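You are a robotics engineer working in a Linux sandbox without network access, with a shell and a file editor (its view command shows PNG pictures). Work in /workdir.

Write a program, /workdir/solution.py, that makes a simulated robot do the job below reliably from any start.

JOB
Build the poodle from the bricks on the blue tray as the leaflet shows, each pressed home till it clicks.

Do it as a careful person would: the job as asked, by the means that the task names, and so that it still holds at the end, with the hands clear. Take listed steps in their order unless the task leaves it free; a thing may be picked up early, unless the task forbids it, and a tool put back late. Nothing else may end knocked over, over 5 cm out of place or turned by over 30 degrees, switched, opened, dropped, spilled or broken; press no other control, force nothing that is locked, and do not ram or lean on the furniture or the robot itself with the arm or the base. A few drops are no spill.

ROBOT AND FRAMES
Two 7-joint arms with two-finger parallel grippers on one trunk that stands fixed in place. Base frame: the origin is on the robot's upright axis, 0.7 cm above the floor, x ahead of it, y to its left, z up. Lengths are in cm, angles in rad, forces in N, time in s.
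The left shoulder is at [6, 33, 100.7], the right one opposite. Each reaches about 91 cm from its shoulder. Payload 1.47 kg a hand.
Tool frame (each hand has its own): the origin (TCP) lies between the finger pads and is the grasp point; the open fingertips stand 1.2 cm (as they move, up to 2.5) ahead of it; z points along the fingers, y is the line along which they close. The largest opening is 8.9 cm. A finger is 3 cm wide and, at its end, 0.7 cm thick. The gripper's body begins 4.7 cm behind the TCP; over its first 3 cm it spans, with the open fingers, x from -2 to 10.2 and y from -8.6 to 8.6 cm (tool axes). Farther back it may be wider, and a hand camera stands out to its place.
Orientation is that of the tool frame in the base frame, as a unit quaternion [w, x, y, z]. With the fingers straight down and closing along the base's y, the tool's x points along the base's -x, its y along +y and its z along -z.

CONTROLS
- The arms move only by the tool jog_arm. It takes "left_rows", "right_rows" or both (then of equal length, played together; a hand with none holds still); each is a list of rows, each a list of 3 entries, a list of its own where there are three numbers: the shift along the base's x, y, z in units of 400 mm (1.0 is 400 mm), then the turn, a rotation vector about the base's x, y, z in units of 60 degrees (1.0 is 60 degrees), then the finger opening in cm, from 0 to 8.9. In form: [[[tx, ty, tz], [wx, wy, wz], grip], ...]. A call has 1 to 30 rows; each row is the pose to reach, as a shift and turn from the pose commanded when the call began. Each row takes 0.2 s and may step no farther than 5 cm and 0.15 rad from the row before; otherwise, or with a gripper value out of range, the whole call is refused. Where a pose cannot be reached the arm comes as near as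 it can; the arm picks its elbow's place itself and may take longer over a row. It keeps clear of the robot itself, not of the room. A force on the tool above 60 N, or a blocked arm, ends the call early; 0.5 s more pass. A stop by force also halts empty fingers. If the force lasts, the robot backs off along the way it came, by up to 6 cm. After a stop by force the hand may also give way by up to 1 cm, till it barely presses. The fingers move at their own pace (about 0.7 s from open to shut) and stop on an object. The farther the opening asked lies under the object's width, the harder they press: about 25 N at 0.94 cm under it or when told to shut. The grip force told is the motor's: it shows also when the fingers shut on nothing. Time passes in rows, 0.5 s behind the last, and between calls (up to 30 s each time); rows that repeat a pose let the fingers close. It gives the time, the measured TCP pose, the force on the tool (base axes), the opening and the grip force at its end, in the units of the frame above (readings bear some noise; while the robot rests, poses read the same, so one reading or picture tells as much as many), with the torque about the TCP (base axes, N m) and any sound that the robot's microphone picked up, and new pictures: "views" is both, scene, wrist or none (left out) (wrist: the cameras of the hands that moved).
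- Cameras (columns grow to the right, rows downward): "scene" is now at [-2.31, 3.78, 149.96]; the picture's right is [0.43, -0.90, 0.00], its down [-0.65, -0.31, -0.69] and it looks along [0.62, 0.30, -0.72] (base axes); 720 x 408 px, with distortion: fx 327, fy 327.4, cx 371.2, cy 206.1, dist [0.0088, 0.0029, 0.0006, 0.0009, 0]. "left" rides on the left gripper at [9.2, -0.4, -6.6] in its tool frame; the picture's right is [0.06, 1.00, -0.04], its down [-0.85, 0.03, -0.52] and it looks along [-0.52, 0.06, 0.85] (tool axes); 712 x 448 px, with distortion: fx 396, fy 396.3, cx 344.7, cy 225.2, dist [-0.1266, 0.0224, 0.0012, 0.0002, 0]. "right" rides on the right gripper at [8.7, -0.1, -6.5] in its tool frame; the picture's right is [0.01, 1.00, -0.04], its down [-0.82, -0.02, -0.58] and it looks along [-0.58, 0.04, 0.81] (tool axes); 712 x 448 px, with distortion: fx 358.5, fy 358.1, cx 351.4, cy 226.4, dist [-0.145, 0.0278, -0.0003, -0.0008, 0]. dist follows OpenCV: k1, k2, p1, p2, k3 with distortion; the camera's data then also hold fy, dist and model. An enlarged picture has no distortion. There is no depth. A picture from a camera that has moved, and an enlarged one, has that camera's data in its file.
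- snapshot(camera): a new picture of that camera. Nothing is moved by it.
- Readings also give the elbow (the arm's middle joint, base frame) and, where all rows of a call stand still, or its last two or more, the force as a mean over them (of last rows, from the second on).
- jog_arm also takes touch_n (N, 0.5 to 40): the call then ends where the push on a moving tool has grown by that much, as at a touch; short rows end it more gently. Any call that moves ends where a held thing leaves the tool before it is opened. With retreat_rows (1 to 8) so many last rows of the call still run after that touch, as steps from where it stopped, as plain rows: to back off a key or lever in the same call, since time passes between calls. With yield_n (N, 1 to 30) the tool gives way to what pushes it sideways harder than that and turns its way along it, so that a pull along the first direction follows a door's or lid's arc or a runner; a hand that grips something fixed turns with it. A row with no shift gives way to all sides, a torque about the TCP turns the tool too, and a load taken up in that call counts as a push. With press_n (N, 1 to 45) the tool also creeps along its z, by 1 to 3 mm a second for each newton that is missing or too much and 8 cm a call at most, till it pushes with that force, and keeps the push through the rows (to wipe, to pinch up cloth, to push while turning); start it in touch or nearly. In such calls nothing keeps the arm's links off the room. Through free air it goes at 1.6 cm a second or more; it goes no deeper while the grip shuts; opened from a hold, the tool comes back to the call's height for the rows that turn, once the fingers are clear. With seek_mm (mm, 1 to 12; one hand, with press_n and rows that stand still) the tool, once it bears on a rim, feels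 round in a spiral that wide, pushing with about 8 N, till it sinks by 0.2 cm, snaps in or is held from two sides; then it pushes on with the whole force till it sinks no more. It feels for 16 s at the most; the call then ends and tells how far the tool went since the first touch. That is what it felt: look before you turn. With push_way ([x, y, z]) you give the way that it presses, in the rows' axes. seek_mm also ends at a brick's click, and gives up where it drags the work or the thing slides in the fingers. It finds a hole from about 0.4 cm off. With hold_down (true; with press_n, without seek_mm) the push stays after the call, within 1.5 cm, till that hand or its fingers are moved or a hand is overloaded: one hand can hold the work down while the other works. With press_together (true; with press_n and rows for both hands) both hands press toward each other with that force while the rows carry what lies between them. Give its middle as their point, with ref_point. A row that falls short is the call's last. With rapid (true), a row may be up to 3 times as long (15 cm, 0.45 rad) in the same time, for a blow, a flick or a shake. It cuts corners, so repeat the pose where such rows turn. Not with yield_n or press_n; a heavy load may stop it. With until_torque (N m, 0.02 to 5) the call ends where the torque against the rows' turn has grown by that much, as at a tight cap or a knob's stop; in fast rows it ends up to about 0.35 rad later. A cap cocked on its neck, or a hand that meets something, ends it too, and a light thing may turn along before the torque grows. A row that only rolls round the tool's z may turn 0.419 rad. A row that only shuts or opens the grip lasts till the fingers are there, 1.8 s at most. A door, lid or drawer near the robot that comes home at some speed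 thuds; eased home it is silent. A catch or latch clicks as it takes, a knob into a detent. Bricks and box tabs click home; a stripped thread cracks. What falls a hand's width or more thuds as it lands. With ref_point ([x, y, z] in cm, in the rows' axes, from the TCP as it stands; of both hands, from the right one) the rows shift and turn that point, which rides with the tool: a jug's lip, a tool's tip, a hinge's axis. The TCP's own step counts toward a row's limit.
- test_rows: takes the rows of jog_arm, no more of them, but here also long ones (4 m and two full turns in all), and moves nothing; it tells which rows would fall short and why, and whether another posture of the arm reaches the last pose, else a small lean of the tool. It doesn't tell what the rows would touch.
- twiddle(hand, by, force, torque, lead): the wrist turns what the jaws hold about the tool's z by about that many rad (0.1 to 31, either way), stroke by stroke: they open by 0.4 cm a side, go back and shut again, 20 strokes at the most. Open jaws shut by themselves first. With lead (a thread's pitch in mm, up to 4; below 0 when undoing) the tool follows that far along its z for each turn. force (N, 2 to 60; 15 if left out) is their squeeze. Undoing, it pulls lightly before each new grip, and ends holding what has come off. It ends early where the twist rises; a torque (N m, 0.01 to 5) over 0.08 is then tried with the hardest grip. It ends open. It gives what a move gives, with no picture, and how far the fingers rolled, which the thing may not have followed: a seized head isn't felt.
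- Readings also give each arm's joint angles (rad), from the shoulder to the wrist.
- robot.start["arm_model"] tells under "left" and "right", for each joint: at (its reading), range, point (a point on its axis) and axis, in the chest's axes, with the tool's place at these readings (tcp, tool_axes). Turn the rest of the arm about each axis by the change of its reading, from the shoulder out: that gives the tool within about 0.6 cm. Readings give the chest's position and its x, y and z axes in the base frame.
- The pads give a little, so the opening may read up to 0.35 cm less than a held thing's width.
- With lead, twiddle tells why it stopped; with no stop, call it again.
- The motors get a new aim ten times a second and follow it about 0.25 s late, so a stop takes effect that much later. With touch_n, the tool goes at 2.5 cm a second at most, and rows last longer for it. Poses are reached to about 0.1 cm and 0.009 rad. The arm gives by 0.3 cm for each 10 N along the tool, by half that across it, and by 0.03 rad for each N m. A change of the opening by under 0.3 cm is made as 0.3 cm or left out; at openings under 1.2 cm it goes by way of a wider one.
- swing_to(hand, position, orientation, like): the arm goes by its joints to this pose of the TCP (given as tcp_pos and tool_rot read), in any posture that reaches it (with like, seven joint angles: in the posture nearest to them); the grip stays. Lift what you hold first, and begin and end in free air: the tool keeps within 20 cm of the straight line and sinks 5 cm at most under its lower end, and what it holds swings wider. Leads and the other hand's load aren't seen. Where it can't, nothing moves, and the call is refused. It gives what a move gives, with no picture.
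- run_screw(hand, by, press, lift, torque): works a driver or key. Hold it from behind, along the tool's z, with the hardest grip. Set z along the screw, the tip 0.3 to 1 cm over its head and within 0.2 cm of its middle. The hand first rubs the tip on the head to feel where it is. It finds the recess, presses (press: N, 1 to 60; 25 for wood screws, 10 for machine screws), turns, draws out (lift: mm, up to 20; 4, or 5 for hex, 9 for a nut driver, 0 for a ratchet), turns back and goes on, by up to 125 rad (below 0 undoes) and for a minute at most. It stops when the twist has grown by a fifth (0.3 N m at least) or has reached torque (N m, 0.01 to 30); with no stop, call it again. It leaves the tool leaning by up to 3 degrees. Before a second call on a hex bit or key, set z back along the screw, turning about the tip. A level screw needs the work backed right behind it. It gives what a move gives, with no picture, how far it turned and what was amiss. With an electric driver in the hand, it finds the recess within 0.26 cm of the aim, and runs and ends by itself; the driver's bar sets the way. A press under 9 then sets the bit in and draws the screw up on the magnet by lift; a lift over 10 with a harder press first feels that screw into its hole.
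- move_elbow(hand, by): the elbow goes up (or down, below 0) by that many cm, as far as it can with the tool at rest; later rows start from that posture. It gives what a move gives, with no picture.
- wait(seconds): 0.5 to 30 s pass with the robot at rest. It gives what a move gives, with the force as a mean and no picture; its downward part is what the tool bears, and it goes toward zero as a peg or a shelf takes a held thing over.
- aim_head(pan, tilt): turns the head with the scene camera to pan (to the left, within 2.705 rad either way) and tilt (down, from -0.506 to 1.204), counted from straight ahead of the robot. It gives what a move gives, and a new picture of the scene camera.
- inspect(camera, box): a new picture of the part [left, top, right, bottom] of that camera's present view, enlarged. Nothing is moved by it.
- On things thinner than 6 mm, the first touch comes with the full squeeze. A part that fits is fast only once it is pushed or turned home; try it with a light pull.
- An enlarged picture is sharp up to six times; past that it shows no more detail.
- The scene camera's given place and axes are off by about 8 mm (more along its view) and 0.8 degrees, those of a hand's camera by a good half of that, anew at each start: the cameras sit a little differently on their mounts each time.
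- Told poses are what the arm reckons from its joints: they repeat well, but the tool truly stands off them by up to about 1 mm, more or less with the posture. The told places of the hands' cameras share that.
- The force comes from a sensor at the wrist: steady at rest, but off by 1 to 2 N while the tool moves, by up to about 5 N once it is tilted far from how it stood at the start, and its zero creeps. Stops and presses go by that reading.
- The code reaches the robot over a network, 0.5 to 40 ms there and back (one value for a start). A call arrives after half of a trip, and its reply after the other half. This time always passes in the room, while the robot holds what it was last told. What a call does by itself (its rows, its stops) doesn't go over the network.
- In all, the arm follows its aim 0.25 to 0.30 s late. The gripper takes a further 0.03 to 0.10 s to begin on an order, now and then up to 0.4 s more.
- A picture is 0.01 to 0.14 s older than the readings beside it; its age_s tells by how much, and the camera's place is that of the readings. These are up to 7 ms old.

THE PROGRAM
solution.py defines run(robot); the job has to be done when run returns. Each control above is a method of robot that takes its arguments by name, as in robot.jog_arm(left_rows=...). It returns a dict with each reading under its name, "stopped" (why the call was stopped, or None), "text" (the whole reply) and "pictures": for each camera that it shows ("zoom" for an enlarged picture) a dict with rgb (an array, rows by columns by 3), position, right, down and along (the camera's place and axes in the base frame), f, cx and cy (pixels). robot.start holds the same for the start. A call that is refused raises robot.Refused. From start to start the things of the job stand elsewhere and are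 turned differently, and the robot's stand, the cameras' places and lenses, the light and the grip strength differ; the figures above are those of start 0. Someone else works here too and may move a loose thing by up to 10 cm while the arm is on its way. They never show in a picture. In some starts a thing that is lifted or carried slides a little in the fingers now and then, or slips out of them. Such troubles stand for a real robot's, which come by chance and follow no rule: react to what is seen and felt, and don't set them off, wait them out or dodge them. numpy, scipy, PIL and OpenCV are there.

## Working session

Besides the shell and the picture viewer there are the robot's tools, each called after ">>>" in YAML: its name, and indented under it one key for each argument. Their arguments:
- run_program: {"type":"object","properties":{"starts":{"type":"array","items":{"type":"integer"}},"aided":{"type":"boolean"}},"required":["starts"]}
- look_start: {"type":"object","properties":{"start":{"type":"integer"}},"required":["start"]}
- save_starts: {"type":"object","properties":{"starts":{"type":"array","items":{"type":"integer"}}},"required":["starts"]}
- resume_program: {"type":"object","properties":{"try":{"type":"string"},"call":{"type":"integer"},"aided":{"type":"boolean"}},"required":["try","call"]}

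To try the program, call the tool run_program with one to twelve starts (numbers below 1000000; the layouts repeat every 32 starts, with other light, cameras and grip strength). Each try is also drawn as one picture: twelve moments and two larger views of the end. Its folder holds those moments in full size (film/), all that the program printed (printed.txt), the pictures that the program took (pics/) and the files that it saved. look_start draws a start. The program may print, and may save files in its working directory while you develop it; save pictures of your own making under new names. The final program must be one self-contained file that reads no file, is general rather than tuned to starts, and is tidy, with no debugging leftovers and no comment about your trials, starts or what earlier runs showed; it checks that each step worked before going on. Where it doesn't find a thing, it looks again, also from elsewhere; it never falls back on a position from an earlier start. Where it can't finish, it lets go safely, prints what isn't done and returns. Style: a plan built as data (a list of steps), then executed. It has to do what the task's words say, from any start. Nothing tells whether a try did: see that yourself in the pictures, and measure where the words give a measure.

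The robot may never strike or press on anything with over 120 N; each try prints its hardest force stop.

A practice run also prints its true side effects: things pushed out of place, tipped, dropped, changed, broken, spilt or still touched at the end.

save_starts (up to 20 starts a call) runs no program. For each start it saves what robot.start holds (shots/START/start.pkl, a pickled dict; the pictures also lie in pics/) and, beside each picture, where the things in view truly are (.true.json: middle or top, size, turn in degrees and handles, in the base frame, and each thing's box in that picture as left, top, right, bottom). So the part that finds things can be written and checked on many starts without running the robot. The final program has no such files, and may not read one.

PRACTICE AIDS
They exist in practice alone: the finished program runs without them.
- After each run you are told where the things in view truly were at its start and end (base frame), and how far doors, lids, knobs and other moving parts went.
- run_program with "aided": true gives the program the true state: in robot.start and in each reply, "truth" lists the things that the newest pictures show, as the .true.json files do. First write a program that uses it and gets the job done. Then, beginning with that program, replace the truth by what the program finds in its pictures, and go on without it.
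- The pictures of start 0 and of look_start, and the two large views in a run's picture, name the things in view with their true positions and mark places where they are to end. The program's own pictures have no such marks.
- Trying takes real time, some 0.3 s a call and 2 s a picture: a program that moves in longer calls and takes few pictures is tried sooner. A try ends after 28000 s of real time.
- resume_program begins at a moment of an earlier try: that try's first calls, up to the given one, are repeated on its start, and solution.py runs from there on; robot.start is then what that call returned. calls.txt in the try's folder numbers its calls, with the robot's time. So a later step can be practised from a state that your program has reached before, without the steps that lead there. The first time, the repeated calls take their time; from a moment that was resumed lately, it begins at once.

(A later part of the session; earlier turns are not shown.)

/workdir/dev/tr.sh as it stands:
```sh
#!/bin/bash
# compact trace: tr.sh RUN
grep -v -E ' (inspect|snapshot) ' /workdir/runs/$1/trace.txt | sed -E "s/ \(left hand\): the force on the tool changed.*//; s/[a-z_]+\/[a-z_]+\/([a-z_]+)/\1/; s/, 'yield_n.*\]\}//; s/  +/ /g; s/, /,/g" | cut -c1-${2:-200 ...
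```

>>> run_program:
  starts: [128,129,130,131,133,135,137,141,142,143,145,147]
  aided: true

```text
start 128: the program ran to its end; ended at 373 s after 285 calls; force stops 0; side effects: poodle was dropped, not set down; picture: runs/020_start128/film.png
truly, at the start (base frame, cm): white round brick middle [55.6, 46.9, 90.9], turned -125.0 degrees; white round brick middle [48.9, 8.8, 90.9], turned -25.0 degrees; pink two-by-two brick middle [64.2, 14.4, 90.9], turned 15.0 degrees; pink two-by-two brick middle [55.4, 12.4, 90.9], turned -133.0 degrees; pink two-by-six brick middle [61.5, 25.1, 90.9], turned 175.0 degrees; white two-by-three brick middle [59.7, 38.6, 90.9], turned -109.0 degrees; white round brick middle [46.3, 45.5, 90.9], turned -29.0 degrees; teal two-by-two building plate middle [64.1, 8.8, 90.2], turned 148.0 degrees; pink two-by-three brick middle [62.8, 46.3, 90.9], turned -149.0 degrees; black one-by-two building tile middle [39.0, 45.8, 90.0], turned -59.0 degrees; white round brick middle [41.8, 8.0, 90.9], turned -72.0 degrees; red ring middle [61.6, -10.2, 100.2], turned -43.0 degrees; orange ring middle [61.6, -10.2, 98.1], turned -43.0 degrees; yellow ring middle [61.6, -10.2, 95.9], turned -43.0 degrees; green ring middle [61.6, -10.2, 93.8], turned -43.0 degrees; blue ring middle [61.6, -10.2, 91.7], turned -43.0 degrees
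truly, at the end (base frame, cm): white round brick middle [55.6, 46.9, 90.9], turned -125.0 degrees; white round brick middle [44.5, 30.6, 91.5], turned 5.0 degrees; pink two-by-two brick middle [44.5, 30.6, 93.4], turned 5.0 degrees; pink two-by-two brick middle [45.1, 24.2, 93.4], turned -175.0 degrees; pink two-by-six brick middle [50.7, 26.9, 91.2], turned -101.0 degrees; white two-by-three brick middle [59.7, 38.6, 90.9], turned -109.0 degrees; white round brick middle [46.4, 45.5, 90.9], turned -29.0 degrees; teal two-by-two building plate middle [64.1, 8.8, 90.2], turned 148.0 degrees; pink two-by-three brick middle [62.9, 46.3, 90.9], turned -149.0 degrees; black one-by-two building tile middle [39.0, 45.8, 90.0], turned -59.0 degrees; white round brick middle [45.1, 24.2, 91.5], turned 5.0 degrees; green base plate middle [44.9, 25.8, 90.2], turned -85.0 degrees; blue play tray middle [53.0, 26.7, 89.9], turned -85.0 degrees; red ring middle [61.6, -10.2, 100.2], turned -43.0 degrees; orange ring middle [61.6, -10.2, 98.1], turned -43.0 degrees; yellow ring middle [61.6, -10.2, 95.9], turned -43.0 degrees
truly, parts that move: top drawer slides from 0 (shut) to 400 (open) mm: 40.5 at the start, 40.5 to 40.5 on the way, 40.5 at the end
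body: injected drop
body: the pink 2x6 brick is no longer where it was
body: the pink 2x6 brick is no longer where it was
body: the pink 2x6 brick is no longer where it was
body: the pink 2x6 brick is no longer where it was
body: the pink 2x6 brick is no longer where it was
body: the pink 2x6 brick is no longer where it was
body: the pink 2x6 brick is no longer where it was
Giving up: body failed 8 times.
Not done: body, tail, chest, collar, head, topknot, nose.

start 129: the program ran to its end; ended at 901 s after 612 calls; force stops 0; side effects: none; picture: runs/020_start129/film.png
truly, at the start (base frame, cm): white round brick middle [50.1, 55.9, 91.6], turned 138.0 degrees; white round brick middle [52.2, 14.2, 91.6], turned -10.0 degrees; pink two-by-two brick middle [62.3, 25.0, 91.6], turned -132.0 degrees; pink two-by-two brick middle [55.6, 19.4, 91.6], turned -28.0 degrees; pink two-by-six brick middle [63.4, 33.4, 91.6], turned -65.0 degrees; white two-by-three brick middle [59.0, 47.0, 91.6], turned 158.0 degrees; white round brick middle [41.4, 53.7, 91.6], turned 132.0 degrees; teal two-by-two building plate middle [64.2, 17.9, 91.0], turned 111.0 degrees; pink two-by-three brick middle [57.9, 52.9, 91.6], turned 154.0 degrees; black one-by-two building tile middle [35.5, 51.0, 90.8], turned -69.0 degrees; white round brick middle [45.1, 13.2, 91.6], turned 11.0 degrees; red ring middle [56.9, -2.9, 100.2], turned -100.0 degrees; orange ring middle [56.9, -2.9, 98.2], turned -100.0 degrees; yellow ring middle [56.9, -2.9, 96.2], turned -100.0 degrees; green ring middle [56.9, -2.9, 94.2], turned -100.0 degrees; blue ring middle [56.9, -2.9, 92.3], turned -100.0 degrees
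truly, at the end (base frame, cm): white round brick middle [42.5, 35.9, 98.0], turned -168.0 degrees; white round brick middle [43.9, 29.7, 92.3], turned 12.0 degrees; pink two-by-two brick middle [43.9, 29.7, 94.2], turned -168.0 degrees; pink two-by-two brick middle [42.6, 35.9, 94.2], turned 12.0 degrees; pink two-by-six brick middle [43.2, 32.8, 96.1], turned -78.0 degrees; white two-by-three brick middle [43.7, 30.4, 98.0], turned 102.0 degrees; white round brick middle [43.9, 29.6, 102.5], turned -78.0 degrees; teal two-by-two building plate middle [43.9, 29.6, 99.3], turned 102.0 degrees; pink two-by-three brick middle [44.0, 28.9, 100.6], turned 102.0 degrees; black one-by-two building tile middle [44.4, 27.3, 101.7], turned 12.0 degrees; white round brick middle [42.6, 35.9, 92.3], turned 12.0 degrees; green base plate middle [43.6, 31.2, 91.0], turned -78.0 degrees; blue play tray middle [52.4, 33.1, 90.7], turned -78.0 degrees; red ring middle [56.9, -2.9, 100.2], turned -100.0 degrees; orange ring middle [56.9, -2.9, 98.2], turned -100.0 degrees
truly, parts that move: top drawer slides from 0 (shut) to 400 (open) mm: 0 at the start, 0 to 0 on the way, 0 at the end
hind paw: stopped in row 6 (left hand): the held thing left the tool; the commanded pose is now the measured one
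hind paw: the white round brick clings to the model
tail: injected drop
collar: injected drop
nose: injected drop
All pieces are pressed home.

start 130: the program ran to its end; ended at 1647 s after 1024 calls; force stops 0; side effects: none; picture: runs/020_start130/film.png
truly, at the start (base frame, cm): white round brick middle [51.1, 42.1, 91.6], turned -107.0 degrees; white round brick middle [44.1, 5.7, 91.6], turned 147.0 degrees; pink two-by-two brick middle [60.4, 12.3, 91.6], turned -36.0 degrees; pink two-by-two brick middle [50.2, 6.2, 91.6], turned 101.0 degrees; pink two-by-six brick middle [60.9, 21.7, 91.6], turned 53.0 degrees; white two-by-three brick middle [55.9, 35.2, 91.6], turned -148.0 degrees; white round brick middle [43.1, 42.9, 91.6], turned 55.0 degrees; teal two-by-two building plate middle [58.3, 4.6, 90.9], turned -13.0 degrees; pink two-by-three brick middle [59.2, 43.6, 91.6], turned 177.0 degrees; black one-by-two building tile middle [35.2, 42.9, 90.7], turned 90.0 degrees; white round brick middle [36.6, 4.9, 91.6], turned -70.0 degrees; red ring middle [49.7, -14.3, 100.7], turned -114.0 degrees; green base plate middle [40.8, 22.6, 90.9], turned -88.0 degrees; orange ring middle [49.7, -14.3, 98.6], turned -114.0 degrees; yellow ring middle [49.7, -14.3, 96.5], turned -114.0 degrees; green ring middle [49.7, -14.3, 94.4], turned -114.0 degrees
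truly, at the end (base frame, cm): white round brick middle [40.7, 21.4, 92.2], turned -177.0 degrees; white round brick middle [40.4, 27.7, 92.2], turned -177.0 degrees; pink two-by-two brick middle [40.7, 21.4, 94.1], turned -87.0 degrees; pink two-by-two brick middle [40.4, 27.7, 94.1], turned 93.0 degrees; pink two-by-six brick middle [40.5, 24.6, 96.0], turned -87.0 degrees; white two-by-three brick middle [40.6, 22.2, 98.0], turned 93.0 degrees; white round brick middle [40.7, 21.3, 102.5], turned -177.0 degrees; teal two-by-two building plate middle [40.7, 21.4, 99.2], turned 3.0 degrees; pink two-by-three brick middle [40.7, 20.5, 100.5], turned 93.0 degrees; black one-by-two building tile middle [40.8, 18.9, 101.6], turned -177.0 degrees; white round brick middle [40.4, 27.7, 98.0], turned 3.0 degrees; green base plate middle [40.6, 23.0, 90.9], turned -87.0 degrees; red ring middle [49.7, -14.3, 100.7], turned -114.0 degrees; orange ring middle [49.7, -14.3, 98.6], turned -114.0 degrees; yellow ring middle [49.7, -14.3, 96.5], turned -114.0 degrees; blue play tray middle [49.0, 23.2, 90.6], turned -87.0 degrees
truly, parts that move: top drawer slides from 0 (shut) to 400 (open) mm: 26.5 at the start, 26.5 to 26.5 on the way, 26.5 at the end
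chest: injected drop
collar: injected drop
nose: injected drop
nose: a fallen piece does not stand up
nose: a fallen piece does not stand up
All pieces are pressed home.

start 131: the program ran to its end; ended at 589 s after 431 calls; force stops 0; side effects: none; picture: runs/020_start131/film.png
truly, at the start (base frame, cm): white round brick middle [61.7, 34.6, 91.9], turned 13.0 degrees; white round brick middle [47.0, 1.2, 91.9], turned 65.0 degrees; pink two-by-two brick middle [61.1, 4.1, 91.9], turned -20.0 degrees; pink two-by-two brick middle [54.6, -1.7, 91.9], turned -61.0 degrees; pink two-by-six brick middle [64.4, 14.6, 91.9], turned 146.0 degrees; white two-by-three brick middle [67.6, 26.4, 91.9], turned 42.0 degrees; white round brick middle [56.2, 35.9, 91.9], turned 9.0 degrees; teal two-by-two building plate middle [63.5, -4.3, 91.3], turned 134.0 degrees; pink two-by-three brick middle [71.3, 33.3, 91.9], turned 122.0 degrees; black one-by-two building tile middle [47.8, 38.1, 91.1], turned -96.0 degrees; white round brick middle [40.8, 1.1, 91.9], turned 114.0 degrees; red ring middle [44.2, -18.5, 101.3], turned -159.0 degrees; orange ring middle [44.2, -18.5, 99.1], turned -159.0 degrees; yellow ring middle [44.2, -18.5, 97.0], turned -159.0 degrees; green base plate middle [48.1, 17.1, 91.3], turned -102.0 degrees; green ring middle [44.2, -18.5, 94.9], turned -159.0 degrees
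truly, at the end (base frame, cm): white round brick middle [48.5, 22.3, 98.3], turned 77.0 degrees; white round brick middle [48.5, 22.3, 92.5], turned 77.0 degrees; pink two-by-two brick middle [47.1, 16.1, 94.5], turned 77.0 degrees; pink two-by-two brick middle [48.5, 22.3, 94.5], turned -103.0 degrees; pink two-by-six brick middle [47.8, 19.2, 96.4], turned 77.0 degrees; white two-by-three brick middle [47.2, 16.8, 98.3], turned 77.0 degrees; white round brick middle [47.1, 16.1, 102.8], turned 77.0 degrees; teal two-by-two building plate middle [47.1, 16.1, 99.6], turned 77.0 degrees; pink two-by-three brick middle [46.9, 15.3, 100.9], turned -103.0 degrees; black one-by-two building tile middle [46.5, 13.7, 101.9], turned -13.0 degrees; white round brick middle [47.1, 16.1, 92.5], turned 77.0 degrees; red ring middle [44.2, -18.5, 101.3], turned -159.0 degrees; green base plate middle [47.4, 17.6, 91.3], turned -103.0 degrees; orange ring middle [44.2, -18.5, 99.1], turned -159.0 degrees; yellow ring middle [44.2, -18.5, 97.0], turned -159.0 degrees; blue play tray middle [56.0, 15.7, 90.9], turned -102.0 degrees
truly, parts that move: top drawer slides from 0 (shut) to 400 (open) mm: 69.8 at the start, 69.8 to 69.8 on the way, 69.8 at the end
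hind leg: injected drop
collar: injected drop
nose: injected drop
All pieces are pressed home.

start 133: the program ran to its end; ended at 645 s after 448 calls; force stops 0; side effects: none; picture: runs/020_start133/film.png
truly, at the start (base frame, cm): white round brick middle [61.2, 33.1, 91.0], turned 177.0 degrees; white round brick middle [48.3, -2.2, 91.0], turned 88.0 degrees; pink two-by-two brick middle [61.6, 2.1, 91.0], turned 45.0 degrees; pink two-by-two brick middle [54.9, -3.1, 91.0], turned -48.0 degrees; pink two-by-six brick middle [67.0, 12.5, 91.0], turned -174.0 degrees; white two-by-three brick middle [66.1, 23.7, 91.0], turned -148.0 degrees; white round brick middle [56.8, 35.3, 91.0], turned 136.0 degrees; teal two-by-two building plate middle [60.8, -3.8, 90.4], turned -141.0 degrees; pink two-by-three brick middle [66.8, 31.0, 91.0], turned 141.0 degrees; black one-by-two building tile middle [46.5, 36.7, 90.1], turned 102.0 degrees; white round brick middle [42.4, -2.0, 91.0], turned -45.0 degrees; green base plate middle [48.2, 15.1, 90.4], turned -99.0 degrees; red ring middle [57.1, -21.9, 100.1], turned -140.0 degrees; orange ring middle [57.1, -21.9, 98.0], turned -140.0 degrees; yellow ring middle [57.1, -21.9, 95.9], turned -140.0 degrees; blue play tray middle [56.2, 14.1, 90.0], turned -98.0 degrees
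truly, at the end (base frame, cm): white round brick middle [49.0, 20.2, 97.4], turned -99.0 degrees; white round brick middle [49.0, 20.2, 91.6], turned 81.0 degrees; pink two-by-two brick middle [49.0, 20.2, 93.6], turned 81.0 degrees; pink two-by-two brick middle [48.1, 13.9, 93.6], turned 81.0 degrees; pink two-by-six brick middle [48.5, 17.1, 95.5], turned -99.0 degrees; white two-by-three brick middle [48.2, 14.7, 97.4], turned -99.0 degrees; white round brick middle [48.1, 13.9, 101.9], turned -98.0 degrees; teal two-by-two building plate middle [48.1, 13.9, 98.7], turned -99.0 degrees; pink two-by-three brick middle [47.9, 13.1, 100.0], turned 82.0 degrees; black one-by-two building tile middle [47.7, 11.5, 101.0], turned 171.0 degrees; white round brick middle [48.1, 13.9, 91.6], turned -9.0 degrees; green base plate middle [48.3, 15.5, 90.4], turned -99.0 degrees; red ring middle [57.1, -21.9, 100.1], turned -140.0 degrees; blue play tray middle [56.2, 14.1, 90.0], turned -98.0 degrees; orange ring middle [57.1, -21.9, 98.0], turned -140.0 degrees; yellow ring middle [57.1, -21.9, 95.9], turned -140.0 degrees
truly, parts that move: top drawer slides from 0 (shut) to 400 (open) mm: 0 at the start, 0 to 0 on the way, 0 at the end
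front leg: the pink 2x2 brick is no longer where it was
front leg: injected drop
collar: injected drop
nose: injected drop
nose: the black 1x2 tile is no longer where it was
nose: stopped in row 4 (left hand): the held thing left the tool; the commanded pose is now the measured one
nose: stopped in row 8 (left hand): the force on the tool changed by as much as was asked; the commanded pose now lies on the row's line, as far along as the tool got
All pieces are pressed home.

start 135: the program ran to its end; ended at 454 s after 344 calls; force stops 0; side effects: none; picture: runs/020_start135/film.png
truly, at the start (base frame, cm): white round brick middle [59.0, 51.5, 91.0], turned 144.0 degrees; white round brick middle [55.5, 11.0, 91.0], turned 46.0 degrees; pink two-by-two brick middle [70.0, 19.5, 91.0], turned -72.0 degrees; pink two-by-two brick middle [60.5, 15.1, 91.0], turned -176.0 degrees; pink two-by-six brick middle [68.5, 27.3, 91.0], turned -69.0 degrees; white two-by-three brick middle [68.4, 43.4, 91.0], turned -33.0 degrees; white round brick middle [53.1, 48.0, 91.0], turned -105.0 degrees; teal two-by-two building plate middle [68.2, 11.7, 90.4], turned 149.0 degrees; pink two-by-three brick middle [66.4, 52.2, 91.0], turned 5.0 degrees; black one-by-two building tile middle [45.7, 49.5, 90.2], turned -75.0 degrees; white round brick middle [48.3, 13.1, 91.0], turned 91.0 degrees; red ring middle [64.6, -13.2, 100.3], turned -136.0 degrees; orange ring middle [64.6, -13.2, 98.2], turned -136.0 degrees; yellow ring middle [64.6, -13.2, 96.0], turned -136.0 degrees; green ring middle [64.6, -13.2, 93.9], turned -136.0 degrees; blue ring middle [64.6, -13.2, 91.8], turned -136.0 degrees
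truly, at the end (base frame, cm): white round brick middle [50.7, 27.4, 101.9], turned -88.0 degrees; white round brick middle [50.7, 27.4, 91.7], turned 2.0 degrees; pink two-by-two brick middle [50.7, 27.4, 93.6], turned -88.0 degrees; pink two-by-two brick middle [50.5, 33.8, 93.6], turned -178.0 degrees; pink two-by-six brick middle [50.6, 30.6, 95.5], turned -88.0 degrees; white two-by-three brick middle [50.7, 28.2, 97.4], turned -88.0 degrees; white round brick middle [50.5, 33.8, 97.4], turned -88.0 degrees; teal two-by-two building plate middle [50.7, 27.4, 98.7], turned -178.0 degrees; pink two-by-three brick middle [50.7, 26.6, 100.0], turned 92.0 degrees; black one-by-two building tile middle [50.8, 25.0, 101.1], turned 2.0 degrees; white round brick middle [50.5, 33.8, 91.7], turned 92.0 degrees; green base plate middle [50.7, 29.0, 90.4], turned -88.0 degrees; blue play tray middle [58.9, 29.4, 90.0], turned -88.0 degrees; red ring middle [64.6, -13.2, 100.3], turned -136.0 degrees; orange ring middle [64.6, -13.2, 98.2], turned -136.0 degrees; yellow ring middle [64.6, -13.2, 96.0], turned -136.0 degrees
truly, parts that move: top drawer slides from 0 (shut) to 400 (open) mm: 0 at the start, 0 to 0 on the way, 0 at the end
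tail: injected drop
collar: injected drop
nose: injected drop
All pieces are pressed home.

start 137: the program ran to its end; ended at 868 s after 581 calls; force stops 0; side effects: none; picture: runs/020_start137/film.png
truly, at the start (base frame, cm): white round brick middle [51.5, 57.8, 91.6], turned -149.0 degrees; white round brick middle [51.9, 19.5, 91.6], turned -110.0 degrees; pink two-by-two brick middle [64.7, 30.9, 91.6], turned 68.0 degrees; pink two-by-two brick middle [59.5, 20.9, 91.6], turned -81.0 degrees; pink two-by-six brick middle [61.2, 38.3, 91.6], turned 83.0 degrees; white two-by-three brick middle [58.4, 57.8, 91.6], turned 51.0 degrees; white round brick middle [46.2, 58.1, 91.6], turned 34.0 degrees; teal two-by-two building plate middle [64.4, 23.6, 90.9], turned 25.0 degrees; pink two-by-three brick middle [62.2, 51.4, 91.6], turned 108.0 degrees; black one-by-two building tile middle [37.0, 55.6, 90.7], turned 108.0 degrees; white round brick middle [44.8, 18.0, 91.6], turned -130.0 degrees; red ring middle [55.7, -1.2, 100.2], turned -69.0 degrees; orange ring middle [55.7, -1.2, 98.2], turned -69.0 degrees; green base plate middle [45.5, 35.5, 90.9], turned -80.0 degrees; yellow ring middle [55.7, -1.2, 96.2], turned -69.0 degrees; green ring middle [55.7, -1.2, 94.2], turned -69.0 degrees
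truly, at the end (base frame, cm): white round brick middle [44.1, 40.2, 98.0], turned 10.0 degrees; white round brick middle [44.1, 40.2, 92.2], turned -80.0 degrees; pink two-by-two brick middle [45.2, 33.9, 94.1], turned 10.0 degrees; pink two-by-two brick middle [44.1, 40.2, 94.1], turned -80.0 degrees; pink two-by-six brick middle [44.7, 37.0, 96.0], turned 100.0 degrees; white two-by-three brick middle [45.1, 34.6, 98.0], turned 100.0 degrees; white round brick middle [45.2, 33.8, 102.5], turned -170.0 degrees; teal two-by-two building plate middle [45.2, 33.9, 99.2], turned 10.0 degrees; pink two-by-three brick middle [45.3, 33.1, 100.5], turned 100.0 degrees; black one-by-two building tile middle [45.6, 31.5, 101.6], turned -170.0 degrees; white round brick middle [45.2, 33.9, 92.2], turned -170.0 degrees; green base plate middle [45.0, 35.4, 90.9], turned -80.0 degrees; blue play tray middle [53.4, 37.1, 90.6], turned -80.0 degrees
truly, parts that move: top drawer slides from 0 (shut) to 400 (open) mm: 0 at the start, 0 to 0 on the way, 0 at the end
tail: injected drop
collar: injected drop
nose: injected drop
All pieces are pressed home.

start 141: the program ran to its end; ended at 432 s after 317 calls; force stops 0; side effects: none; picture: runs/020_start141/film.png
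truly, at the start (base frame, cm): white round brick middle [50.3, 52.9, 92.1], turned 87.0 degrees; white round brick middle [45.2, 13.0, 92.1], turned 66.0 degrees; pink two-by-two brick middle [57.7, 21.2, 92.1], turned -38.0 degrees; pink two-by-two brick middle [55.5, 12.9, 92.1], turned -94.0 degrees; pink two-by-six brick middle [59.5, 32.2, 92.1], turned 5.0 degrees; white two-by-three brick middle [58.7, 39.8, 92.1], turned -77.0 degrees; white round brick middle [42.4, 51.3, 92.1], turned -3.0 degrees; teal two-by-two building plate middle [61.4, 16.4, 91.5], turned -164.0 degrees; pink two-by-three brick middle [56.1, 50.6, 92.1], turned -166.0 degrees; black one-by-two building tile middle [35.1, 49.9, 91.3], turned 92.0 degrees; white round brick middle [38.4, 11.9, 92.1], turned -39.0 degrees; red ring middle [48.4, -7.7, 101.5], turned -121.0 degrees; orange ring middle [48.4, -7.7, 99.4], turned -121.0 degrees; yellow ring middle [48.4, -7.7, 97.2], turned -121.0 degrees; green ring middle [48.4, -7.7, 95.1], turned -121.0 degrees; blue ring middle [48.4, -7.7, 92.9], turned -121.0 degrees
truly, at the end (base frame, cm): white round brick middle [41.4, 27.8, 103.0], turned -84.0 degrees; white round brick middle [40.8, 34.2, 92.8], turned 96.0 degrees; pink two-by-two brick middle [40.8, 34.2, 94.7], turned 6.0 degrees; pink two-by-two brick middle [41.5, 27.8, 94.7], turned -84.0 degrees; pink two-by-six brick middle [41.1, 31.0, 96.6], turned 96.0 degrees; white two-by-three brick middle [41.4, 28.6, 98.6], turned -84.0 degrees; white round brick middle [41.5, 27.8, 92.8], turned -84.0 degrees; teal two-by-two building plate middle [41.4, 27.8, 99.8], turned -84.0 degrees; pink two-by-three brick middle [41.5, 27.0, 101.1], turned -84.0 degrees;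 black one-by-two building tile middle [41.7, 25.4, 102.2], turned 6.0 degrees; white round brick middle [40.8, 34.2, 98.6], turned 6.0 degrees; green base plate middle [41.3, 29.4, 91.5], turned -84.0 degrees; red ring middle [48.4, -7.7, 101.5], turned -121.0 degrees; blue play tray middle [49.6, 30.0, 91.2], turned -84.0 degrees; orange ring middle [48.4, -7.7, 99.4], turned -121.0 degrees; yellow ring middle [48.4, -7.7, 97.2], turned -121.0 degrees
truly, parts that move: top drawer slides from 0 (shut) to 400 (open) mm: 0 at the start, 0 to 0 on the way, 0 at the end
hind leg: injected drop
collar: injected drop
nose: injected drop
All pieces are pressed home.

start 142: the program ran to its end; ended at 639 s after 465 calls; force stops 0; side effects: none; picture: runs/020_start142/film.png
truly, at the start (base frame, cm): white round brick middle [63.5, 32.0, 92.0], turned -68.0 degrees; white round brick middle [47.1, -2.0, 92.0], turned 52.0 degrees; pink two-by-two brick middle [61.9, -0.7, 92.0], turned -170.0 degrees; pink two-by-two brick middle [54.8, -1.1, 92.0], turned -82.0 degrees; pink two-by-six brick middle [63.5, 10.2, 92.0], turned 92.0 degrees; white two-by-three brick middle [66.8, 19.6, 92.0], turned 178.0 degrees; white round brick middle [58.3, 31.8, 92.0], turned 7.0 degrees; teal two-by-two building plate middle [59.2, -5.8, 91.3], turned -141.0 degrees; pink two-by-three brick middle [69.6, 30.0, 92.0], turned -115.0 degrees; black one-by-two building tile middle [49.5, 36.3, 91.1], turned -125.0 degrees; white round brick middle [39.7, 0.0, 92.0], turned -97.0 degrees; red ring middle [45.8, -26.9, 100.6], turned -114.0 degrees; orange ring middle [45.8, -26.9, 98.6], turned -114.0 degrees; yellow ring middle [45.8, -26.9, 96.6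], turned -114.0 degrees; green ring middle [45.8, -26.9, 94.6], turned -114.0 degrees; green base plate middle [48.6, 14.7, 91.3], turned -105.0 degrees
truly, at the end (base frame, cm): white round brick middle [49.3, 19.7, 98.4], turned -105.0 degrees; white round brick middle [49.3, 19.7, 92.6], turned 74.0 degrees; pink two-by-two brick middle [47.6, 13.5, 94.5], turned 164.0 degrees; pink two-by-two brick middle [49.3, 19.7, 94.5], turned -106.0 degrees; pink two-by-six brick middle [48.5, 16.6, 96.4], turned 75.0 degrees; white two-by-three brick middle [47.8, 14.3, 98.4], turned -105.0 degrees; white round brick middle [47.6, 13.5, 92.6], turned 74.0 degrees; teal two-by-two building plate middle [47.6, 13.5, 99.6], turned -15.0 degrees; pink two-by-three brick middle [47.4, 12.8, 100.9], turned 74.0 degrees; black one-by-two building tile middle [47.0, 11.2, 102.0], turned 164.0 degrees; white round brick middle [47.6, 13.5, 102.9], turned -16.0 degrees; red ring middle [45.8, -26.9, 100.6], turned -114.0 degrees; orange ring middle [45.8, -26.9, 98.6], turned -114.0 degrees; yellow ring middle [45.8, -26.9, 96.6], turned -114.0 degrees; green ring middle [45.8, -26.9, 94.6], turned -114.0 degrees; blue ring middle [45.8, -26.9, 92.6], turned -114.0 degrees
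truly, parts that move: top drawer slides from 0 (shut) to 400 (open) mm: 0 at the start, 0 to 0 on the way, 0 at the end
tail: injected drop
tail: the white round brick is no longer where it was
collar: injected drop
nose: injected drop
All pieces are pressed home.

start 143: the program ran to its end; ended at 609 s after 451 calls; force stops 0; side effects: poodle was dropped, not set down; picture: runs/020_start143/film.png
truly, at the start (base frame, cm): white round brick middle [53.2, 51.9, 90.7], turned 99.0 degrees; white round brick middle [51.4, 11.3, 90.7], turned 73.0 degrees; pink two-by-two brick middle [66.2, 20.4, 90.7], turned 161.0 degrees; pink two-by-two brick middle [58.4, 14.4, 90.7], turned 136.0 degrees; pink two-by-six brick middle [64.8, 28.4, 90.7], turned -50.0 degrees; white two-by-three brick middle [61.4, 40.5, 90.7], turned -65.0 degrees; white round brick middle [45.2, 48.2, 90.7], turned -138.0 degrees; teal two-by-two building plate middle [65.6, 14.6, 90.0], turned -112.0 degrees; pink two-by-three brick middle [62.3, 48.9, 90.7], turned -94.0 degrees; black one-by-two building tile middle [38.4, 46.9, 89.8], turned -87.0 degrees; white round brick middle [45.2, 9.9, 90.7], turned -14.0 degrees; red ring middle [57.9, -5.8, 99.7], turned -25.0 degrees; orange ring middle [57.9, -5.8, 97.6], turned -25.0 degrees; yellow ring middle [57.9, -5.8, 95.5], turned -25.0 degrees; green ring middle [57.9, -5.8, 93.5], turned -25.0 degrees; blue ring middle [57.9, -5.8, 91.4], turned -25.0 degrees
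truly, at the end (base frame, cm): white round brick middle [53.2, 51.9, 90.7], turned 99.0 degrees; white round brick middle [44.7, 31.9, 91.3], turned 100.0 degrees; pink two-by-two brick middle [44.7, 31.9, 93.2], turned -170.0 degrees; pink two-by-two brick middle [45.8, 25.6, 93.2], turned 100.0 degrees; pink two-by-six brick middle [45.3, 28.8, 95.2], turned -80.0 degrees; white two-by-three brick middle [45.7, 26.4, 97.1], turned -80.0 degrees; white round brick middle [44.7, 31.9, 97.1], turned 10.0 degrees; teal two-by-two building plate middle [52.7, 22.0, 90.0], turned -96.0 degrees; pink two-by-three brick middle [62.3, 48.9, 90.7], turned -94.0 degrees; black one-by-two building tile middle [38.4, 46.9, 89.8], turned -87.0 degrees; white round brick middle [45.8, 25.6, 91.3], turned 100.0 degrees; green base plate middle [45.6, 27.2, 90.0], turned -80.0 degrees; blue play tray middle [54.7, 29.0, 89.7], turned -80.0 degrees; red ring middle [57.9, -5.8, 99.7], turned -25.0 degrees; orange ring middle [57.9, -5.8, 97.6], turned -25.0 degrees
truly, parts that move: top drawer slides from 0 (shut) to 400 (open) mm: 0 at the start, 0 to 0 on the way, 0 at the end
body: injected drop
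collar: injected drop
collar: the teal 2x2 plate is no longer where it was
collar: the teal 2x2 plate is no longer where it was
collar: the teal 2x2 plate is no longer where it was
collar: the teal 2x2 plate is no longer where it was
collar: the teal 2x2 plate is no longer where it was
collar: the teal 2x2 plate is no longer where it was
collar: the teal 2x2 plate is no longer where it was
Giving up: collar failed 8 times.
Not done: collar, head, topknot, nose.

start 145: the program ran to its end; ended at 1373 s after 945 calls; force stops 0; side effects: poodle was dropped, not set down; picture: runs/020_start145/film.png
truly, at the start (base frame, cm): white round brick middle [62.6, 30.8, 91.7], turned -11.0 degrees; white round brick middle [51.6, -5.0, 91.7], turned 59.0 degrees; pink two-by-two brick middle [65.1, 0.3, 91.7], turned 124.0 degrees; pink two-by-two brick middle [57.9, -1.4, 91.7], turned -175.0 degrees; pink two-by-six brick middle [67.6, 7.9, 91.7], turned 30.0 degrees; white two-by-three brick middle [73.3, 30.0, 91.7], turned 37.0 degrees; white round brick middle [57.3, 30.9, 91.7], turned 98.0 degrees; teal two-by-two building plate middle [64.2, -8.6, 91.1], turned -33.0 degrees; pink two-by-three brick middle [68.9, 21.0, 91.7], turned -134.0 degrees; black one-by-two building tile middle [50.5, 34.6, 90.9], turned -83.0 degrees; white round brick middle [42.4, -2.0, 91.7], turned -98.0 degrees; red ring middle [49.7, -28.0, 101.2], turned -79.0 degrees; orange ring middle [49.7, -28.0, 99.0], turned -79.0 degrees; green base plate middle [50.6, 13.5, 91.1], turned -102.0 degrees; yellow ring middle [49.7, -28.0, 96.9], turned -80.0 degrees; green ring middle [49.7, -28.0, 94.7], turned -80.0 degrees
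truly, at the end (base frame, cm): white round brick middle [49.1, 12.5, 102.6], turned 77.0 degrees; white round brick middle [50.5, 18.8, 92.4], turned 78.0 degrees; pink two-by-two brick middle [49.1, 12.5, 94.3], turned 168.0 degrees; pink two-by-two brick middle [50.5, 18.8, 94.3], turned 168.0 degrees; pink two-by-six brick middle [49.8, 15.7, 96.2], turned 78.0 degrees; white two-by-three brick middle [49.3, 13.3, 98.1], turned 78.0 degrees; white round brick middle [49.1, 12.5, 92.4], turned 168.0 degrees; teal two-by-two building plate middle [49.1, 12.5, 99.4], turned 78.0 degrees; pink two-by-three brick middle [48.9, 11.8, 100.7], turned -102.0 degrees; black one-by-two building tile middle [44.7, 18.7, 90.9], turned 112.0 degrees; white round brick middle [50.5, 18.8, 98.2], turned -12.0 degrees; red ring middle [49.7, -28.0, 101.2], turned -79.0 degrees; orange ring middle [49.7, -28.0, 99.0], turned -79.0 degrees; yellow ring middle [49.7, -28.0, 96.9], turned -80.0 degrees; green ring middle [49.7, -28.0, 94.7], turned -80.0 degrees; green base plate middle [49.5, 14.1, 91.1], turned -102.0 degrees
truly, parts that move: top drawer slides from 0 (shut) to 400 (open) mm: 77.7 at the start, 77.7 to 77.7 on the way, 77.7 at the end
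body: the pink 2x6 brick is no longer where it was
body: injected drop
body: a fallen piece does not stand up
collar: injected drop
nose: injected drop
nose: there is no room for the fingers beside the black 1x2 tile
nose: there is no room for the fingers beside the black 1x2 tile
nose: there is no room for the fingers beside the black 1x2 tile
nose: there is no room for the fingers beside the black 1x2 tile
nose: there is no room for the fingers beside the black 1x2 tile
nose: there is no room for the fingers beside the black 1x2 tile
nose: there is no room for the fingers beside the black 1x2 tile
Giving up: nose failed 8 times.
Not done: nose.

start 147: the program ran to its end; ended at 610 s after 448 calls; force stops 0; side effects: none; picture: runs/020_start147/film.png
truly, at the start (base frame, cm): white round brick middle [62.6, 55.4, 92.6], turned 8.0 degrees; white round brick middle [60.4, 15.9, 92.6], turned 51.0 degrees; pink two-by-two brick middle [72.1, 20.6, 92.6], turned 140.0 degrees; pink two-by-two brick middle [68.3, 15.7, 92.6], turned -116.0 degrees; pink two-by-six brick middle [72.7, 35.7, 92.6], turned 90.0 degrees; white two-by-three brick middle [68.7, 54.6, 92.6], turned 128.0 degrees; white round brick middle [55.3, 52.9, 92.6], turned 100.0 degrees; teal two-by-two building plate middle [74.9, 14.6, 91.9], turned 56.0 degrees; pink two-by-three brick middle [73.0, 46.2, 92.6], turned -117.0 degrees; black one-by-two building tile middle [48.4, 52.1, 91.7], turned 98.0 degrees; white round brick middle [53.3, 13.3, 92.6], turned 135.0 degrees; green base plate middle [54.8, 31.9, 91.9], turned -85.0 degrees; blue play tray middle [62.8, 32.8, 91.6], turned -85.0 degrees
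truly, at the end (base frame, cm): white round brick middle [54.2, 29.8, 103.4], turned -174.0 degrees; white round brick middle [54.3, 29.8, 93.2], turned 96.0 degrees; pink two-by-two brick middle [54.3, 29.8, 95.1], turned -174.0 degrees; pink two-by-two brick middle [53.6, 36.2, 95.1], turned -174.0 degrees; pink two-by-six brick middle [53.9, 33.0, 97.0], turned 96.0 degrees; white two-by-three brick middle [54.2, 30.6, 99.0], turned -84.0 degrees; white round brick middle [53.5, 36.2, 99.0], turned -174.0 degrees; teal two-by-two building plate middle [54.2, 29.8, 100.2], turned 6.0 degrees; pink two-by-three brick middle [54.3, 29.0, 101.5], turned -84.0 degrees; black one-by-two building tile middle [54.5, 27.4, 102.6], turned -174.0 degrees; white round brick middle [53.6, 36.2, 93.2], turned 96.0 degrees; green base plate middle [54.1, 31.4, 91.9], turned -84.0 degrees; blue play tray middle [62.8, 32.8, 91.6], turned -85.0 degrees
truly, parts that move: top drawer slides from 0 (shut) to 400 (open) mm: 45.2 at the start, 45.2 to 45.2 on the way, 45.2 at the end
hind leg: injected drop
collar: injected drop
nose: injected drop
All pieces are pressed home.
```

```bash
cd /workdir; for p in "128 body" "143 collar" "145 nose" "130 nose"; do set -- $p; echo "== $1"; dev/tr.sh 020_start$1 150 | awk "/INJECT $2/,0" | grep -E '^ #' | grep -v -E 'scan \[\]|# model|elbow|=====|coarse|close |stopped short' | cut -c1-140 | head -$([ $1 = 130 ] && echo 42 || echo 11); done
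```

```text
== 128
 # INJECT body 11 16
 # TROUBLE injected drop
 # scan [('teal 2x2 plate',[64.0,8.7,89.7])]
 # scan [('pink 2x3 brick',[62.7,46.1,89.7]),('white 2x3 brick',[59.6,38.5,89.7]),('white round brick',[55.5,46.8,89.7])]
 # scan [('white round brick',[46.3,45.4,89.7]),('black 1x2 tile',[38.9,45.7,89.7])]
 # scan [('pink 2x6 brick',[50.9,26.8,89.8]),('white 2x3 brick',[59.6,38.5,89.6])]
 # TROUBLE the pink 2x6 brick is no longer where it was
 # scan [('teal 2x2 plate',[64.0,8.7,89.7])]
 # scan [('pink 2x3 brick',[62.8,46.2,89.7]),('white 2x3 brick',[59.6,38.5,89.7]),('white round brick',[55.5,46.9,89.7])]
 # scan [('white round brick',[46.3,45.4,89.7]),('black 1x2 tile',[38.9,45.7,89.7])]
 # scan [('pink 2x6 brick',[50.9,26.8,89.8]),('white 2x3 brick',[59.6,38.5,89.7])]
== 143
 # INJECT collar 7 9
 # TROUBLE injected drop
 # scan [('pink 2x3 brick',[62.3,49.0,89.3]),('white round brick',[53.3,52.0,89.3])]
 # scan [('white round brick',[53.3,52.0,89.3]),('black 1x2 tile',[38.4,47.0,89.3])]
 # scan [('white round brick',[53.3,52.0,89.3])]
 # fallen [52.643,22.001,89.911] tilt 0.283 0.782 957
 # TROUBLE the teal 2x2 plate is no longer where it was
 # scan [('pink 2x3 brick',[62.3,49.0,89.3]),('white round brick',[53.3,52.0,89.3])]
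 # scan [('white round brick',[53.3,51.9,89.3]),('black 1x2 tile',[38.4,47.0,89.3])]
 # scan [('white round brick',[53.3,52.0,89.3])]
 # scan [('teal 2x2 plate',[52.7,22.0,89.3])]
== 145
 # INJECT nose 12 15
 # TROUBLE injected drop
 # fallen [44.433,18.714,90.941] tilt 49.955 0.454 273
 # TROUBLE there is no room for the fingers beside the black 1x2 tile
 # fallen [44.473,18.693,90.869] tilt 49.709 0.502 279
 # TROUBLE there is no room for the fingers beside the black 1x2 tile
 # fallen [44.5,18.731,90.826] tilt 48.537 0.468 280
 # TROUBLE there is no room for the fingers beside the black 1x2 tile
 # fallen [44.395,18.756,91.03] tilt 61.028 0.463 285
 # TROUBLE there is no room for the fingers beside the black 1x2 tile
 # fallen [44.414,18.681,90.965] tilt 52.605 0.458 277
== 130
 # INJECT nose 10 16
 # TROUBLE injected drop
 # fallen [32.994,42.151,90.813] tilt 179.631 0.764 415
 # grasp [1.35,0.0,-2.04,127.1,-127.1,-0.4] cost 7.966 twist -0.918 over -35.56
 # set down [41.598,40.275,93.834] lean [0.529,0.965,0.0] twist 1.66 tilt 2.037 0.39 0.0
 # fallen [39.788,40.965,90.753] tilt 179.461 0.811 428
 # grasp [0.45,-0.0,-2.04,127.1,-127.1,-0.3] cost 8.131 twist -1.431 over -31.46
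 # set down [52.284,27.334,93.496] lean [-0.59,-0.376,-0.0] twist -1.159 tilt 2.437 0.104 0.0
 # fallen [52.892,25.755,90.814] tilt 178.242 0.696 428
 # grasp [-0.38,0.0,-2.15,-0.0,-167.3,0.0] cost 7.169 twist 0.446 over -17.784
 # set down [49.821,25.464,92.934] lean [-0.998,-0.059,-0.0] twist -1.896 tilt 1.921 0.04 0.0
 # fallen [50.045,22.274,90.765] tilt 177.857 0.621 428
 # grasp [-0.38,-0.0,-2.16,-0.0,-166.8,0.0] cost 7.51 twist 1.396 over -24.436
 # set down [52.795,26.867,92.802] lean [1.098,0.058,0.0] twist 1.206 tilt 1.815 0.143 0.0
 # fallen [52.664,30.274,90.778] tilt 175.84 0.634 413
 # grasp [0.47,0.0,-2.04,125.2,-125.2,-4.5] cost 7.916 twist -0.423 over -20.478
 # set down [54.207,30.662,92.759] lean [-0.717,-0.834,-0.0] twist -1.232 tilt 1.967 0.185 0.0
 # TROUBLE a fallen piece does not stand up
 # fallen [55.845,29.25,90.775] tilt 178.823 0.778 428
 # grasp [-0.38,0.0,-2.15,-0.0,-167.5,0.0] cost 7.134 twist 0.395 over -14.945
 # set down [53.0,22.678,92.776] lean [-1.099,-0.038,-0.0] twist -1.85 tilt 1.824 0.102 0.0
 # fallen [53.163,19.361,90.791] tilt 178.174 0.692 428
 # grasp [-0.38,0.0,-2.15,0.0,-167.8,0.0] cost 7.631 twist 1.33 over -20.894
 # set down [45.053,36.241,92.767] lean [0.736,0.818,0.0] twist 1.778 tilt 1.832 0.313 0.0
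 # fallen [42.535,38.646,90.758] tilt 178.116 0.638 428
 # grasp [-0.38,0.0,-2.15,-178.9,-0.0,19.8] cost 7.751 twist -1.407 over -26.758
 # set down [50.972,30.864,92.913] lean [-0.683,-0.73,-0.0] twist -1.233 tilt 1.922 0.152 0.0
 # fallen [53.38,28.775,90.794] tilt 178.428 0.68 428
 # grasp [-0.38,0.0,-2.15,-0.0,-168.0,-0.0] cost 7.517 twist 1.938 over -24.569
 # set down [49.943,23.799,92.946] lean [0.998,0.058,0.0] twist 1.282 tilt 1.93 0.067 0.0
 # fallen [49.814,26.916,90.792] tilt 178.725 0.827 421
 # grasp [-0.38,0.0,-2.15,0.0,-167.8,-0.0] cost 7.264 twist 1.217 over -24.463
 # set down [50.955,30.87,92.965] lean [-0.68,-0.733,-0.0] twist -1.233 tilt 1.931 0.152 0.0
 # TROUBLE a fallen piece does not stand up
 # fallen [52.961,28.895,90.781] tilt 178.236 0.762 428
 # grasp [-0.38,0.0,-2.15,179.0,-0.0,-18.7] cost 7.787 twist -1.196 over -16.854
 # set down [49.825,25.455,92.954] lean [-0.998,-0.057,-0.0] twist -1.895 tilt 1.936 0.04 0.0
 # fallen [49.597,22.105,90.805] tilt 179.589 0.713 428
 # grasp [-0.31,0.0,-2.31,175.5,-0.0,-39.8] cost 6.647 twist -1.907 over -19.614
 # set down [50.847,30.948,93.008] lean [-0.675,-0.738,-0.0] twist -1.235 tilt 1.698 0.986 0.821
 # fallen [52.638,29.382,92.044] tilt 89.975 0.781 320
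 # grasp [1.34,0.0,-2.54,96.4,-0.0,-152.0] cost 2.047 twist -1.199 over -10.504
```

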